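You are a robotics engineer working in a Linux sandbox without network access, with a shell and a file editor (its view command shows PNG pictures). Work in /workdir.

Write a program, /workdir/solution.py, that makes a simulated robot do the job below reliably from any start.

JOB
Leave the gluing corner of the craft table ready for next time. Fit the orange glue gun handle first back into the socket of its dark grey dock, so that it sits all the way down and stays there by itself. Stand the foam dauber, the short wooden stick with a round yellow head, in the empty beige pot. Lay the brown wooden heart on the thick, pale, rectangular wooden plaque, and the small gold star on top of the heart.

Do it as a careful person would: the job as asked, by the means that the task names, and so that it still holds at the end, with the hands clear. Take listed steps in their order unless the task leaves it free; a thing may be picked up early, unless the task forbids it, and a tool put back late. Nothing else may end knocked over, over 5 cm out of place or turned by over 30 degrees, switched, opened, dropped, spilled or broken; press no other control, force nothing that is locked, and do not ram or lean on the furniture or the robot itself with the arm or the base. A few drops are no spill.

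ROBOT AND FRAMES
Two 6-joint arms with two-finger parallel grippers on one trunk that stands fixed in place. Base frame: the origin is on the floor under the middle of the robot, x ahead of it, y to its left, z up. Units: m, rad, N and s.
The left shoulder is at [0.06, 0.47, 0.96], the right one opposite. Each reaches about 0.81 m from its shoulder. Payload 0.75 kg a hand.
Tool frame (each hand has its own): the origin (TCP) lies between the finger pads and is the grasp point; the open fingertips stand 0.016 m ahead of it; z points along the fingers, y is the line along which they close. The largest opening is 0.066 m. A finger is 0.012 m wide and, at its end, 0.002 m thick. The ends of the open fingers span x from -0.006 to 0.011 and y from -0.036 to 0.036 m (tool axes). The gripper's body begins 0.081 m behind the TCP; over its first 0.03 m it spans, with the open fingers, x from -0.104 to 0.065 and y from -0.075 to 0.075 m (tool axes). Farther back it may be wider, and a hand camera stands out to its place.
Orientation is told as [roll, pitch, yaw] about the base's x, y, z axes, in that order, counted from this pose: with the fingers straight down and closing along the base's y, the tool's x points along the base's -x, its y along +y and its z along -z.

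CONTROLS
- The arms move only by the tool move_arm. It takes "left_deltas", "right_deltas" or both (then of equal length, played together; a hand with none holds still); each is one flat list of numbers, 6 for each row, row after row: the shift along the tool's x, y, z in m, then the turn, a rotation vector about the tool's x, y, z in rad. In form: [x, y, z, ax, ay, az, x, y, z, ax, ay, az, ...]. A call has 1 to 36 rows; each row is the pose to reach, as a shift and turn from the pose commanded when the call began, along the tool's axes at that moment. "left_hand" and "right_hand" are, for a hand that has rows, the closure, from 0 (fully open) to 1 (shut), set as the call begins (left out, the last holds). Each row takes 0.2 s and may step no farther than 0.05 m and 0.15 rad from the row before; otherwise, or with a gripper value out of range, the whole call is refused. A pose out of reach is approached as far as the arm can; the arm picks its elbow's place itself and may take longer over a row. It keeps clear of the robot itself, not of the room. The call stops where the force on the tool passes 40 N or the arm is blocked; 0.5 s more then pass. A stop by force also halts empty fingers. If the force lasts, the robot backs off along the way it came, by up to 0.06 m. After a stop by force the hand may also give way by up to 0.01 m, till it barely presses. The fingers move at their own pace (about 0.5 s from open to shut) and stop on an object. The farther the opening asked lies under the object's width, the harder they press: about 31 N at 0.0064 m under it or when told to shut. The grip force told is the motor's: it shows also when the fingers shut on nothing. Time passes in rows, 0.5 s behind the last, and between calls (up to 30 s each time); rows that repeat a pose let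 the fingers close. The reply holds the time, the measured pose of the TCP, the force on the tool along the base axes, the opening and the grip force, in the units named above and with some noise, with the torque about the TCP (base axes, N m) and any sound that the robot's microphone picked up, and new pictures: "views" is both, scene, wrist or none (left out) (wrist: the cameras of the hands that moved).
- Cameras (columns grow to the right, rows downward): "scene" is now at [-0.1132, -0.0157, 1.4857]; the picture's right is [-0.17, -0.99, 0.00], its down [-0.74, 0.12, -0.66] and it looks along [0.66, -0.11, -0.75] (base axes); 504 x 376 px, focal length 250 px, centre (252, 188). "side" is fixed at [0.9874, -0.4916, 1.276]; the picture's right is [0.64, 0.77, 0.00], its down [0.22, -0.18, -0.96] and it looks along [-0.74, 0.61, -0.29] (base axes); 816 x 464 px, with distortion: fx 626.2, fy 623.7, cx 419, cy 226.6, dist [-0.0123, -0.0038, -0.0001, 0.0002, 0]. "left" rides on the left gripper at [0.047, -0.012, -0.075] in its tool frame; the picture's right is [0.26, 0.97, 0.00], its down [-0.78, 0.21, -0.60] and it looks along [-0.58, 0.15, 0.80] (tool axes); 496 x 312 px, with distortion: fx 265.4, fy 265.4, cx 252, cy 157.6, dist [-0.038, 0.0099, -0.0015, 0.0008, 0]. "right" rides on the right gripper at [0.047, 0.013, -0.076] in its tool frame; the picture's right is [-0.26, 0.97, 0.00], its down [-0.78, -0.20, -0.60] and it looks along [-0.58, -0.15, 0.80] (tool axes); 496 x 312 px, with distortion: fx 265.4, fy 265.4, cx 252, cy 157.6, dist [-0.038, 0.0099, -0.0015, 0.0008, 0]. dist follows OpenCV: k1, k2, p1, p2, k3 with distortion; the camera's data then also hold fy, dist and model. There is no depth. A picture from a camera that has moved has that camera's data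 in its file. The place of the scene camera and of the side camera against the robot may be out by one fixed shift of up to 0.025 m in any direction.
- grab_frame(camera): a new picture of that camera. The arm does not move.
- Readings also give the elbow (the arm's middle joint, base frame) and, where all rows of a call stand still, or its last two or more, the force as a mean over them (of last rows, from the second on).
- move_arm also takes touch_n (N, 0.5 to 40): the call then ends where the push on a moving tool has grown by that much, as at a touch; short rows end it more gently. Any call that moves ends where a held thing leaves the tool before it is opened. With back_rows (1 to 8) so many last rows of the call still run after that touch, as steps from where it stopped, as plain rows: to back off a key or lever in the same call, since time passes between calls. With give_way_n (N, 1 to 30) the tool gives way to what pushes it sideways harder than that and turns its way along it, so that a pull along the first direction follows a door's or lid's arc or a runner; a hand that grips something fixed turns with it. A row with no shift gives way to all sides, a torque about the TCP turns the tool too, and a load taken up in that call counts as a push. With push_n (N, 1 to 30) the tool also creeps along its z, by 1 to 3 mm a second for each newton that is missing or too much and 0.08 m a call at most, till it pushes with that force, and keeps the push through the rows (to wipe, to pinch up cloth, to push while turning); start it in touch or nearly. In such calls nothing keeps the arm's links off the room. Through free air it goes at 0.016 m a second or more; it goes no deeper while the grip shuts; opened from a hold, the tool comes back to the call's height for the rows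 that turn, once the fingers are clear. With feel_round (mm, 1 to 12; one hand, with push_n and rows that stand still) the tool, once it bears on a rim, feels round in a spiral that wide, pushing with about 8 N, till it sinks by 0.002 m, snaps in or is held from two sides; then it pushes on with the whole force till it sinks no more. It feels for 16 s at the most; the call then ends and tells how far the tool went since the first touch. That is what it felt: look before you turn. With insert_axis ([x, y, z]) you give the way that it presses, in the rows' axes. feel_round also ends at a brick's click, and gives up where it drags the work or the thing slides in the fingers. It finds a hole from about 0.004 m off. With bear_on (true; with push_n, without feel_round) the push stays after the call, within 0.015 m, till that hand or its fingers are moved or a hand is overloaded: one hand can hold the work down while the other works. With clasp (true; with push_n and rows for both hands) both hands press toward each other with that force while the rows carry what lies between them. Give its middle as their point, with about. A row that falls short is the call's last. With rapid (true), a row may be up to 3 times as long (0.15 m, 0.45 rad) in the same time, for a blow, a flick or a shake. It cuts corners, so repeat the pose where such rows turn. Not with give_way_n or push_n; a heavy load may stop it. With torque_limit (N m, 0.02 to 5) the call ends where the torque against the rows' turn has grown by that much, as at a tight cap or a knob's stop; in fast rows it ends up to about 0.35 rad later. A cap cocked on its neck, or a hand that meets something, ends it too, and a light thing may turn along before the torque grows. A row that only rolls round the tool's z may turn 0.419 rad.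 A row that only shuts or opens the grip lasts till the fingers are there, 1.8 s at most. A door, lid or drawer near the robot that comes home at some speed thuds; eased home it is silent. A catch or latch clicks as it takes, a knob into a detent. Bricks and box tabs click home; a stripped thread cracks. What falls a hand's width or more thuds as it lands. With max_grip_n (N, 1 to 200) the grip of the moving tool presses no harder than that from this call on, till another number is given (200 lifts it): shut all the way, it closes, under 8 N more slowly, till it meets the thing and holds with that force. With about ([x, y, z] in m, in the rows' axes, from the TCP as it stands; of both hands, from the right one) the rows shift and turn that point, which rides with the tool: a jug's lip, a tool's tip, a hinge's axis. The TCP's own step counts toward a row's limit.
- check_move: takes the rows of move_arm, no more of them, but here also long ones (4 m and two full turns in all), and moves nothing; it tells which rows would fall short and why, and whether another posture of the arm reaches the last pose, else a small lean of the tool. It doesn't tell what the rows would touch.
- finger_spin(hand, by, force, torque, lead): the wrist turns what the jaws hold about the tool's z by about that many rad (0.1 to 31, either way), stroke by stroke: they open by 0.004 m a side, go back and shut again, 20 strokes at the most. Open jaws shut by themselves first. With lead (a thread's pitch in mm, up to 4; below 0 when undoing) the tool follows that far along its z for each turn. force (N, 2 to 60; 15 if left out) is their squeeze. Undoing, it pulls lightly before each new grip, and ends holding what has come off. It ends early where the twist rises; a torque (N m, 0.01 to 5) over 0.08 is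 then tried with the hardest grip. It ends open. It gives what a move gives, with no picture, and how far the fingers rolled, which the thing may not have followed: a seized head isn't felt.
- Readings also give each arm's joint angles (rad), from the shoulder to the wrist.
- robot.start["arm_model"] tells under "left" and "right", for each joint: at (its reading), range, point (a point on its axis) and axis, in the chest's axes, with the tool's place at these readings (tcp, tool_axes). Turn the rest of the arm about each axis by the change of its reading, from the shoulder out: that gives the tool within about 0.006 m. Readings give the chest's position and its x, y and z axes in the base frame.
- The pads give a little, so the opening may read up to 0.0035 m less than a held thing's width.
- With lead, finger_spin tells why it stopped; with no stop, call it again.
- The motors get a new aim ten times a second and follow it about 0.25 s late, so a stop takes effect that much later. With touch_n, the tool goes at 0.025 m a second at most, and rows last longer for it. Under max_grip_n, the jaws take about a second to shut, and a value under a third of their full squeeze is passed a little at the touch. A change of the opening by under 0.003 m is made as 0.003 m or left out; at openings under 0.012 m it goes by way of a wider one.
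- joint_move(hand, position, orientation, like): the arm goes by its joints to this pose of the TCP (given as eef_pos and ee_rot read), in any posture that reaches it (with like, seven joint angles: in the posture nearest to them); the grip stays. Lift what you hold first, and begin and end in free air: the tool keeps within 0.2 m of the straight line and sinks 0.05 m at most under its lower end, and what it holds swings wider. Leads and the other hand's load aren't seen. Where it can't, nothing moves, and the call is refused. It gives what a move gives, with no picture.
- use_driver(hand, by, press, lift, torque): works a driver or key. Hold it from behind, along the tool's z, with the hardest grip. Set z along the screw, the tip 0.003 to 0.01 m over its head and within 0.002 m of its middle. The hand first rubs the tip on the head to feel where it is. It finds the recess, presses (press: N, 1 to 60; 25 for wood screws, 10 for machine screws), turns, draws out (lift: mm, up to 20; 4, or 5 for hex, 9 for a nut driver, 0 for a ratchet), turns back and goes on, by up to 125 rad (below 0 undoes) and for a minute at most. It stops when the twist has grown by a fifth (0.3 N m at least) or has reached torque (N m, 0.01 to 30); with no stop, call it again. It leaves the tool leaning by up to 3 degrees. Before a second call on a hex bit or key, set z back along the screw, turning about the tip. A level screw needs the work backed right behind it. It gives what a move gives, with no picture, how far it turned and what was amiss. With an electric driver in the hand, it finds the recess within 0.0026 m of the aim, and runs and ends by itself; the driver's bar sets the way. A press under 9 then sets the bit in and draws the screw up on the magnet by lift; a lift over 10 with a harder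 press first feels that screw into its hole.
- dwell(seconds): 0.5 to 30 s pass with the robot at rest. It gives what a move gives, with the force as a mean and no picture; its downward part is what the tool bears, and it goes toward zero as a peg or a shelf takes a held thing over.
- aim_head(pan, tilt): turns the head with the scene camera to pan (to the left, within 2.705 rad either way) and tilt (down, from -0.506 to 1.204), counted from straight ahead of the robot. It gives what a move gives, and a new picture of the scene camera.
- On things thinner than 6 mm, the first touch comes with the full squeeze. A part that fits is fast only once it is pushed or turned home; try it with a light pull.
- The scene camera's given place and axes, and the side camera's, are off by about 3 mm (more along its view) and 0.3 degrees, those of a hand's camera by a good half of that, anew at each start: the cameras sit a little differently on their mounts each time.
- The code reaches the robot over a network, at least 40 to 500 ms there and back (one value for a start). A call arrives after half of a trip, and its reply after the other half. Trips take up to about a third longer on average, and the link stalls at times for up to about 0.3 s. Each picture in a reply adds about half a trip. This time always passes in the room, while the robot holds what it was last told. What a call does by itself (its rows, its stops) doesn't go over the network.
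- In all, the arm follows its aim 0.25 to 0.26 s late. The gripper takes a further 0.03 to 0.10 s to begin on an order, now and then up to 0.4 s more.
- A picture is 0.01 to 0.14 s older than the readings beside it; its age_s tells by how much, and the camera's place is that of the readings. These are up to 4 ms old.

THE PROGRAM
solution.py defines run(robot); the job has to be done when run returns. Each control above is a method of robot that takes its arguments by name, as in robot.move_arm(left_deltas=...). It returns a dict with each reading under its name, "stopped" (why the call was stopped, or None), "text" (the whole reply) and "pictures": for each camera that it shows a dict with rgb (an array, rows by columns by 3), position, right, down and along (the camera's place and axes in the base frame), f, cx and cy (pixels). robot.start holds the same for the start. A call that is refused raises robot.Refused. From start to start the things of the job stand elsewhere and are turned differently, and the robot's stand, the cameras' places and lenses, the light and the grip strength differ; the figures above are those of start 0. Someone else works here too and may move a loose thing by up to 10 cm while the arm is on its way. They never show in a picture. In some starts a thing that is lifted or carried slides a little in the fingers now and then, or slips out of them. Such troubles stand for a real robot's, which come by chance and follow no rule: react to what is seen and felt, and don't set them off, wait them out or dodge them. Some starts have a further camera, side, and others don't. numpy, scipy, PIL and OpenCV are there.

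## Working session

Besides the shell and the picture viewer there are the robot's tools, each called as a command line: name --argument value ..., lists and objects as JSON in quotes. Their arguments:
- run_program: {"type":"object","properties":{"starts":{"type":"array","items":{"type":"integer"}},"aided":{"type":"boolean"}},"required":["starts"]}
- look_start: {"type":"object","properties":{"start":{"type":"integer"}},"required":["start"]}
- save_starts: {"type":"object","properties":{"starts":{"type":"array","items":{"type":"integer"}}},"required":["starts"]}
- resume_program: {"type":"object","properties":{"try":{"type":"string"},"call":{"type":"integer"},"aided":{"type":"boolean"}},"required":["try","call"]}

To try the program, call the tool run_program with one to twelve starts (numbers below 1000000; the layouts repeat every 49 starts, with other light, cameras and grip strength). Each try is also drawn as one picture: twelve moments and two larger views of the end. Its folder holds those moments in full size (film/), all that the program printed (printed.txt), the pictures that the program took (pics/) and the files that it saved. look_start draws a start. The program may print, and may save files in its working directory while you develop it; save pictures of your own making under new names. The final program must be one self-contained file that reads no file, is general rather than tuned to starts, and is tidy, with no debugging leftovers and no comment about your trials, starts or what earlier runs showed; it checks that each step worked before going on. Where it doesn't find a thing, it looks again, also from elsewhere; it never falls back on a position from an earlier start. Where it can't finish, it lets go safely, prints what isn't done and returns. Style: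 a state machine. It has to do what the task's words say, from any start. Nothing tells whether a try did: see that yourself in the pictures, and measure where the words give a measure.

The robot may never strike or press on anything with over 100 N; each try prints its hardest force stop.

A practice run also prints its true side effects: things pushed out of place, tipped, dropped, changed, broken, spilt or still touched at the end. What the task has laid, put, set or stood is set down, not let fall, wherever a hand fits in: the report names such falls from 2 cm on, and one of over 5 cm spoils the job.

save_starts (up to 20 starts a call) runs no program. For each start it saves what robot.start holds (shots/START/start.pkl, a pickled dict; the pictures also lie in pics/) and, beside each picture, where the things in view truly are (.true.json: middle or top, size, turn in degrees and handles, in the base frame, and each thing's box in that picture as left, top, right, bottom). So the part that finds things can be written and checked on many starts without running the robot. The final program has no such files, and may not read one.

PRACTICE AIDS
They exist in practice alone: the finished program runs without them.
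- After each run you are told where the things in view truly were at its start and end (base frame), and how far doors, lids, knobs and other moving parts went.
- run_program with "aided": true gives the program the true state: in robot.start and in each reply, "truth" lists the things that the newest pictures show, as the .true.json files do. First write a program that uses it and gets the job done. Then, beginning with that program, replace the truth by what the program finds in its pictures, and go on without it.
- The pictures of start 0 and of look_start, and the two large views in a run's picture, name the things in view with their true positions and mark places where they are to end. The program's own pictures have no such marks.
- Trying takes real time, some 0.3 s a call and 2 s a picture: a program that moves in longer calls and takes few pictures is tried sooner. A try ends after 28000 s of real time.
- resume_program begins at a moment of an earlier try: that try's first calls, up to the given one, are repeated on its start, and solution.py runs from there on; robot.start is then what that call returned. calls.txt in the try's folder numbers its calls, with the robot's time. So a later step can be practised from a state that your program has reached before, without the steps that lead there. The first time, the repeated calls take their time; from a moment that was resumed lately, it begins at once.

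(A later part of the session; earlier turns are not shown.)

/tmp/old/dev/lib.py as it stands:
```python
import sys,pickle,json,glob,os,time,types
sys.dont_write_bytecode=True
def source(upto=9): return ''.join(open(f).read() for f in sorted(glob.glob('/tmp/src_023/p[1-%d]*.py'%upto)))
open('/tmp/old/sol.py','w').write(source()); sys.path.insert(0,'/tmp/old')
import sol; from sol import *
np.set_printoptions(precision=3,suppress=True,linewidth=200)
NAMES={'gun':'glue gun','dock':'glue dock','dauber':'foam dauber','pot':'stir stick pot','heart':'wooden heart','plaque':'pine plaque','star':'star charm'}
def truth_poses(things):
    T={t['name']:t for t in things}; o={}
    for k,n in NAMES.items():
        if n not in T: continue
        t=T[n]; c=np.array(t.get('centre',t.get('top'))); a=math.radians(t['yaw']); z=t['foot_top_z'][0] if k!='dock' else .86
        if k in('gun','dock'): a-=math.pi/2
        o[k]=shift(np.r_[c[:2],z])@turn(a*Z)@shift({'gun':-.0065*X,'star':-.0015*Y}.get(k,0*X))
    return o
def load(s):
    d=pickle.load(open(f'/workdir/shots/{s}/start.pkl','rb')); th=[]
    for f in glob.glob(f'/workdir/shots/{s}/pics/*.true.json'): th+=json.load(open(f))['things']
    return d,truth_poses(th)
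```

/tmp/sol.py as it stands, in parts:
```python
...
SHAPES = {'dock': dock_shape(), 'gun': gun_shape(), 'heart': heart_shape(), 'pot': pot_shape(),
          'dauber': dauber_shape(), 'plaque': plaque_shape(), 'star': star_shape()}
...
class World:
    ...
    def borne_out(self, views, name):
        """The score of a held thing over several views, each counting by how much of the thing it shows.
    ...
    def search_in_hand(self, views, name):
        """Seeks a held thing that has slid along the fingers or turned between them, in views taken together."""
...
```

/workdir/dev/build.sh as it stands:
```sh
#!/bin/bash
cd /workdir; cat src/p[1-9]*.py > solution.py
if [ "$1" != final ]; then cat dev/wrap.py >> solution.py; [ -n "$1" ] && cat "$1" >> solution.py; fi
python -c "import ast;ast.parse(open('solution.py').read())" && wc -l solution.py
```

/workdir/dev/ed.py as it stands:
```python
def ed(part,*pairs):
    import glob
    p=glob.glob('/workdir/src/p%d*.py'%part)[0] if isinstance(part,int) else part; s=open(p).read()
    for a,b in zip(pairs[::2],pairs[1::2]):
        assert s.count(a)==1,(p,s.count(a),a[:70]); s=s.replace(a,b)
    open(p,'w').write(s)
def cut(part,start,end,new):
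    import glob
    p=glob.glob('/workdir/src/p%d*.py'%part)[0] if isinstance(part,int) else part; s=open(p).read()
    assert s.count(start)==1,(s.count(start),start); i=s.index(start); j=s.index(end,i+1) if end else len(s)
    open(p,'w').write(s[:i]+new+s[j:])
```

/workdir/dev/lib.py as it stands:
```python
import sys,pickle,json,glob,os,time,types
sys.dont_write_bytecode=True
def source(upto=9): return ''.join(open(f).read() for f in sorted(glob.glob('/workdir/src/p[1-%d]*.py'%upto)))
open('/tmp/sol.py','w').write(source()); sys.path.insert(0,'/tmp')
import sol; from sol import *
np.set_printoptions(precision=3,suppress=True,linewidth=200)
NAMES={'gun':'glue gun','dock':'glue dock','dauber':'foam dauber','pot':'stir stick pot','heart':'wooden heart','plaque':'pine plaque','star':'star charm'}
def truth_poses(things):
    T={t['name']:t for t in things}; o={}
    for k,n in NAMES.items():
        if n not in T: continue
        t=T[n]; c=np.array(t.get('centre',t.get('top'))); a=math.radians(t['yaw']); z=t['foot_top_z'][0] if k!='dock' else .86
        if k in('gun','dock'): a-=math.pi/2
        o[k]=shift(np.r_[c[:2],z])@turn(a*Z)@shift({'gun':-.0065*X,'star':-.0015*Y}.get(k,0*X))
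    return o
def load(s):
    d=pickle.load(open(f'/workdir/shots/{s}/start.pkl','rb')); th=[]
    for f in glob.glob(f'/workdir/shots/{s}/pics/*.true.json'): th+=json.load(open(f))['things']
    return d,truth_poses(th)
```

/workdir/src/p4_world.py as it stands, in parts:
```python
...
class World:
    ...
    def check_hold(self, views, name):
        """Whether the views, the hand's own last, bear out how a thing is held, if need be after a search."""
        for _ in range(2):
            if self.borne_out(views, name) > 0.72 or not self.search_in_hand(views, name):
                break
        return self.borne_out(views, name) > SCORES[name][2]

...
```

```bash
cd /workdir; for r in 021_start26 022_start24 023_start34 023_start37 024_start57 025_start66; do echo "== $r"; n=$(grep -n "caught on the rim" runs/$r/log.txt | head -1 | cut -d: -f1); head -$n runs/$r/log.txt | tac | awk '{print} /^LOWER/{exit}' | tac | grep -v " SEE " | sed 's/  */ /g' | cut -c1-130; done
```

```text
== 021_start26
LOWER (351s) gun
 100 t265 r to [ 577.2 -122.7 1055.9] err [ 1.3 -2.1 -4.2] 0.4deg F [-17 -12 -6] w 66.0
 102 HOLD 0.66 -> 0.66 d0.0,0.0 3.7s
 103 t273 l to [ 637.1 52.4 1037.6] err [-0.1 -1.4 -2.1] 0.3deg F [-10 10 0] w 37.2
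 105 HOLD 0.70 -> 0.70 d0.0,0.0 1.9s
 106 t280 l to [ 637.5 51.4 1032.8] err [ 1.2 -2.2 1.4] 0.6deg F [ 20 -23 -6] w 37.2
 107 t281 l to [ 636.1 53. 1033.1] err [-0.2 -0.5 1.7] 0.3deg F [ 21 -22 -5] w 37.2
 109 HOLD 0.73 -> 0.73 d0.0,0.0 0.0s
 110 t287 l to [ 636.3 53.9 1023.4] err [ 0.2 0.5 -3. ] 0.5deg F [-1 -1 1] w 37.2
 111 t289 l to [ 637.1 53.8 1022.4] err [ 1.1 0.4 11. ] 1.2deg F [ 3 -4 6] w 37.2
PRINT LOWER: the gun has caught on the rim
== 022_start24
LOWER (217s) gun
 54 t140 r to [ 542.1 -36.6 1027.4] err [ 5.3 -3.5 -3.6] 1.0deg F [-14 -10 1] w 65.9
 56 HOLD 0.58 -> 0.67 d0.2,0.7 3.6s ERR [-0.7 -0.7 -0.2] yaw -1 tilt [-0.3 5.4] 7
 57 t147 l to [ 595.7 104.1 1037.9] err [-0.5 -1. -0.2] 0.3deg F [-23 19 -11] w 36.7
 59 t154 r to [ 395.2 48.2 1013.7] err [-6.9 2.8 -9.4] 1.8deg F [ -8 -16 -3] w 65.9
 61 HOLD 0.60 -> 0.60 d0.0,0.0 1.9s ERR [ 1.1 -0.1 0.9] yaw 1 tilt [-1.2 0.6] 1
 62 t160 l to [ 595.2 104.1 1024.7] err [-0.3 0.3 -4.4] 0.5deg F [ 5 -6 5] w 36.7
 63 t163 l to [ 595.7 104.2 1025.8] err [ 0.2 0.5 -3.3] 0.5deg F [ -4 3 -12] w 36.7
 65 HOLD 0.49 -> 0.56 d1.0,0.6 3.8s ERR [1.2 0.6 0.1] yaw 1 tilt [0.3 1.3] 2
 66 t172 l to [ 593.9 101.3 1028.8] err [-0.9 -1.1 3.3] 0.7deg F [ 3 -2 4] w 36.7
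 67 t177 l to [ 593.7 101.1 1025.2] err [-1.1 -1.4 -0.4] 0.6deg F [ 2 -2 4] w 36.7
 68 t179 l to [ 599.3 103.3 1020.1] err [4.4 0.9 9.6] 1.6deg F [ 19 -14 17] w 36.7
PRINT LOWER: the gun has caught on the rim
== 023_start34
LOWER (210s) gun
 56 t145 r to [ 540.9 -35.9 1026. ] err [-1.8 3. -4.8] 0.9deg F [ 0 -1 4] w 66.0
 58 HOLD 0.76 -> 0.76 d0.0,0.0 0.0s ERR [-0.9 -0.1 0.9] yaw -0 tilt [0.8 1.8] 1
 59 t149 l to [ 601.3 98.4 1046.5] err [ 1.1 -1.7 2.5] 0.5deg F [ 18 -13 -3] w 37.5
 60 t154 r to [ 410. 41.8 1034.9] err [ 2.1 1.8 11.2] 1.6deg F [10 16 0] w 66.0
 62 HOLD 0.69 -> 0.69 d0.0,0.0 2.0s ERR [-0.7 0.7 1.4] yaw -0 tilt [-0.5 0.2] 1
 63 t160 l to [ 597.7 98.3 1033.9] err [-2.2 -1.4 -2. ] 0.3deg F [ 22 -18 1] w 37.5
 64 t162 l to [ 598.3 99.4 1037.3] err [-1.6 -0.3 1.4] 0.2deg F [-17 13 -6] w 37.5
 66 HOLD 0.76 -> 0.76 d0.0,0.0 0.0s ERR [-0.7 0.5 0.8] yaw -0 tilt [0.1 0.1] 0
 67 t166 l to [ 601.2 100.5 1026.3] err [ 1.5 0.7 -4.5] 0.5deg F [ 4 -2 3] w 37.5
 68 t169 l to [ 599.2 100.2 1033.8] err [-0.5 0.4 3. ] 0.2deg F [ 14 -11 -5] w 37.3
 69 t172 l to [ 602.2 99.9 1025.9] err [ 2.4 0.1 12.1] 1.4deg F [ 8 -6 13] w 37.3
PRINT LOWER: the gun has caught on the rim
== 023_start37
LOWER (289s) gun
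 67 t201 r to [ 539.7 -31.9 1028.9] err [-0.5 2.8 -2.1] 0.7deg F [-20 -11 2] w 66.0
 69 HOLD 0.51 -> 0.76 d6.6,1.0 1.7s ERR [-0.2 -0.6 0.5] yaw -0 tilt [1.1 3.7] 3
 70 t211 l to [ 604.7 102.6 1040.1] err [-1.8 -1.3 -2.2] 0.7deg F [ 4 -2 2] w 37.1
 72 t218 r to [ 403. 46.1 1026.1] err [-2.3 1.8 3. ] 0.6deg F [ -9 -18 -4] w 66.0
 74 HOLD 0.65 -> 0.65 d0.0,0.0 2.2s ERR [-0.8 0.2 0.4] yaw 0 tilt [ 0.3 -0.9] 2
 75 t225 l to [ 607. 103.5 1034.4] err [-0.2 -0.7 -0.3] 0.4deg F [10 -9 4] w 37.1
 77 HOLD 0.63 -> 0.69 d3.3,1.5 5.3s ERR [-4.3 -0.7 3.4] yaw 2 tilt [-0.5 0.1] 1
 78 t236 l to [ 609.2 105.4 1024.9] err [-1.7 0.8 -2.7] 0.5deg F [-17 11 -4] w 37.1
 79 t241 l to [ 611.4 106. 1025.9] err [ 0.5 1.4 -1.7] 0.3deg F [-23 16 -6] w 37.1
 80 t243 l to [ 612. 104.6 1026.5] err [ 1. 0. -1.1] 0.2deg F [-10 8 -4] w 37.1
 81 t245 l to [ 612.6 103.3 1024.6] err [ 1.4 -1.2 14.2] 1.8deg F [ 19 -14 8] w 37.1
PRINT LOWER: the gun has caught on the rim
== 024_start57
LOWER (220s) gun
 54 t151 r to [ 523.3 -122.4 1054.3] err [ 2.8 -0.2 -4.3] 0.8deg F [-5 -3 1] w 65.9
 56 HOLD 0.65 -> 0.65 d0.0,0.0 1.8s ERR [ 0.1 -0.2 1.2] yaw 1 tilt [-0.8 0.4] 1
 57 t157 l to [ 590.3 54.5 1040.8] err [ 0.5 0.1 -1.6] 0.5deg F [ 21 -27 -2] w 37.3
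 59 t164 r to [ 619.4 -103.4 1029.7] err [ 0.7 -1.4 -1.5] 0.4deg F [1 0 4] w 65.9
 61 HOLD 0.67 -> 0.67 d0.0,0.0 1.7s ERR [ 0. -1.4 1.4] yaw 1 tilt [0.6 1. ] 1
 62 t171 l to [ 588.4 51.7 1034.8] err [-0.8 -2.3 0.6] 0.4deg F [-1 1 3] w 37.3
 63 t174 l to [ 588. 52.3 1032.4] err [-1.2 -1.7 -1.8] 0.4deg F [ 4 -4 -3] w 37.3
 65 HOLD 0.66 -> 0.66 d0.0,0.0 1.6s ERR [ 0.5 -1.1 1.5] yaw 2 tilt [ 0. -0.2] 1
 66 t179 l to [ 589.9 54.7 1027. ] err [ 0.7 0.8 -2.1] 0.2deg F [ 4 -8 0] w 37.3
 67 t182 l to [ 590.4 53.6 1024.1] err [ 1.1 -0.3 12.1] 1.4deg F [ 4 -5 8] w 37.3
PRINT LOWER: the gun has caught on the rim
== 025_start66
LOWER (203s) gun
 54 t130 r to [ 525.3 -27.7 1056.3] err [ 2.1 2.3 -2.3] 0.3deg F [-22 -13 -2] w 66.0
 56 HOLD 0.73 -> 0.73 d0.0,0.0 0.0s ERR [-0.2 0.3 0.8] yaw -1 tilt [-0.6 1.9] 1
 57 t133 l to [ 601.9 147.3 1038.9] err [-1.7 1.1 -0.4] 0.6deg F [-23 17 -12] w 36.4
 58 t138 r to [ 407.2 88.4 1024.1] err [-4.2 -0.4 1.2] 0.8deg F [0 1 6] w 66.0
 60 HOLD 0.60 -> 0.69 d1.9,0.9 3.2s ERR [ 3.9 0.9 -1.4] yaw -0 tilt [-2. -1.4] 1
 61 t144 l to [ 601.7 145.5 1035.4] err [ 0.2 -0.1 1.9] 0.3deg F [-14 9 -6] w 36.4
 63 HOLD 0.69 -> 0.69 d0.0,0.0 1.8s ERR [ 4.5 0.8 -1.6] yaw -1 tilt [-0.1 -0.1] 2
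 64 t149 l to [ 601.7 147.2 1026.3] err [ 0.6 1.4 -2.2] 0.5deg F [ 23 -15 4] w 36.4
 65 t151 l to [ 600.4 146. 1025.2] err [-0.6 0.3 -3.2] 0.2deg F [ 26 -17 2] w 36.4
 66 t154 l to [ 602.6 145.3 1020.9] err [ 1.7 -0.3 9.3] 1.6deg F [-8 6 -2] w 36.4
PRINT LOWER: the gun has caught on the rim
```

```bash
cd /workdir; grep -h "HOLD.*ERR" runs/02[1-8]*/log.txt | grep -v "d0.0,0.0" | sed 's/  */ /g; s/\[ /[/g' | awk '{print $3,$4,$5,$6,$9,$10,$11,$12,$13}' | sort -n | column -c 200; echo; grep -h "HOLD.*ERR" runs/02[1-8]*/log.txt | grep "d0.0,0.0" | sed 's/  */ /g; s/\[ /[/g; s/[][]//g' | awk '{e=sqrt($9^2+$10^2); b=int($3*20)/20; n[b]++; s[b]+=e; if(e>2.5)m[b]++} END{for(b in n) print b,n[b],s[b]/n[b],m[b]+0}' | sort -n
```

```text
0.55 6 0.805046 0
0.6 8 1.0045 0
0.65 40 1.40118 4
0.7 82 1.12484 6
0.75 86 1.81695 1
0.8 65 1.21614 4
0.85 29 1.00434 0
0.9 5 1.08859 0
0.95 1 1.00499 0bash: column: command not found
```

```bash
cd /workdir; grep -h "HOLD.*ERR" runs/02[1-8]*/log.txt | grep -v "d0.0,0.0" | sed 's/[][]/ /g; s/  */ /g' | awk '{printf "%s>%s %s e%.1f\n",$3,$5,$6,sqrt($9^2+$10^2)}' | sort -n | paste - - - - -
```

```text
0.11>0.90 d20.0,32.3 e57.6	0.19>0.55 d4.4,37.9 e7.6	0.20>0.77 d18.8,21.1 e0.5	0.21>0.74 d5.8,21.3 e1.4	0.24>0.81 d12.9,23.6 e1.1
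0.25>0.79 d58.6,44.2 e2.2	0.26>0.75 d24.1,22.5 e0.2	0.29>0.79 d7.8,21.5 e1.8	0.29>0.80 d25.0,14.4 e0.4	0.30>0.65 d15.7,8.3 e0.3
0.31>0.72 d10.5,4.0 e0.5	0.34>0.73 d11.7,6.0 e1.1	0.35>0.74 d12.4,8.9 e0.4	0.36>0.82 d5.5,8.4 e2.8	0.37>0.51 d11.6,3.1 e6.2
0.37>0.68 d23.7,20.1 e1.4	0.37>0.83 d10.7,3.8 e2.3	0.41>0.77 d17.0,19.1 e0.7	0.41>0.79 d11.9,9.0 e2.0	0.42>0.57 d1.8,3.2 e1.7
0.42>0.68 d7.8,3.9 e1.5	0.42>0.74 d9.3,6.0 e1.7	0.43>0.90 d16.3,7.4 e0.3	0.45>0.83 d4.4,9.7 e0.6	0.46>0.78 d10.0,5.8 e0.9
0.46>0.80 d1.5,2.3 e0.8	0.48>0.73 d31.1,16.9 e1.3	0.49>0.56 d1.0,0.6 e1.3	0.49>0.69 d8.4,4.8 e1.1	0.50>0.70 d1.8,3.9 e0.5
0.51>0.64 d0.3,1.4 e0.4	0.51>0.64 d7.9,5.4 e3.2	0.51>0.76 d6.6,1.0 e0.6	0.52>0.66 d3.0,4.5 e1.4	0.53>0.74 d6.3,3.8 e0.6
0.53>0.85 d0.6,4.3 e0.5	0.54>0.73 d10.9,4.4 e5.4	0.55>0.73 d2.2,0.5 e1.2	0.55>0.76 d2.1,1.3 e3.3	0.55>0.78 d2.0,0.1 e1.8
0.56>0.63 d2.2,1.6 e0.3	0.56>0.76 d1.2,0.5 e1.3	0.56>0.85 d8.1,4.1 e1.1	0.57>0.70 d1.5,2.0 e1.1	0.57>0.84 d10.8,5.0 e0.3
0.58>0.67 d0.2,0.7 e1.0	0.60>0.69 d1.9,0.9 e4.0	0.60>0.73 d6.3,2.3 e5.0	0.61>0.76 d0.5,1.2 e1.4	0.61>0.78 d0.1,0.4 e2.6
0.62>0.73 d4.5,1.4 e1.4	0.63>0.69 d3.3,1.5 e4.4	0.63>0.73 d0.7,0.4 e1.2	0.63>0.77 d0.7,0.2 e1.3	0.64>0.69 d0.7,0.1 e4.3
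0.64>0.75 d1.0,1.2 e1.4	0.64>0.77 d0.5,2.6 e0.7	0.64>0.80 d2.9,1.2 e65.1	0.65>0.74 d0.4,1.2 e1.3	0.65>0.74 d0.7,0.7 e0.9
0.66>0.74 d0.7,0.8 e3.1	0.66>0.74 d1.1,0.5 e2.1	0.66>0.78 d0.4,1.0 e0.1	0.67>0.73 d0.4,0.9 e0.8	0.68>0.72 d0.8,2.4 e3.0
0.68>0.73 d0.5,0.2 e1.2	0.68>0.74 d0.4,0.3 e5.0	0.68>0.77 d0.2,0.8 e0.4	0.68>0.77 d0.9,0.7 e0.7	0.68>0.78 d0.6,0.9 e0.8
0.68>0.80 d0.8,1.8 e0.5	0.69>0.80 d0.4,0.3 e1.1	0.69>0.82 d1.2,0.6 e3.9	0.69>0.87 d0.9,0.6 e1.9	0.72>0.76 d0.7,0.2 e0.7
0.72>0.80 d0.3,0.4 e1.3				
```

```bash
cd /workdir/dev; export PYTHONPATH=.:$PYTHONPATH; cat > /tmp/e.py <<'EOF'
from ed import *
ed(4,"""        for _ in range(2):
            if self.borne_out(views, name) > 0.72 or not self.search_in_hand(views, name):
""","""        enough = 0.72 if SHAPES[name].is_flat else 0.59
        for _ in range(2):
            if self.borne_out(views, name) > enough or not self.search_in_hand(views, name):
""")
EOF
python /tmp/e.py; cd ..; dev/build.sh; timeout 400 python dev/fake.py 2 2>&1 | tail -2
```

```text
2503 solution.py
The gluing corner is ready.
2 calls 165 pics 63 robot 291s cpu 14s
```

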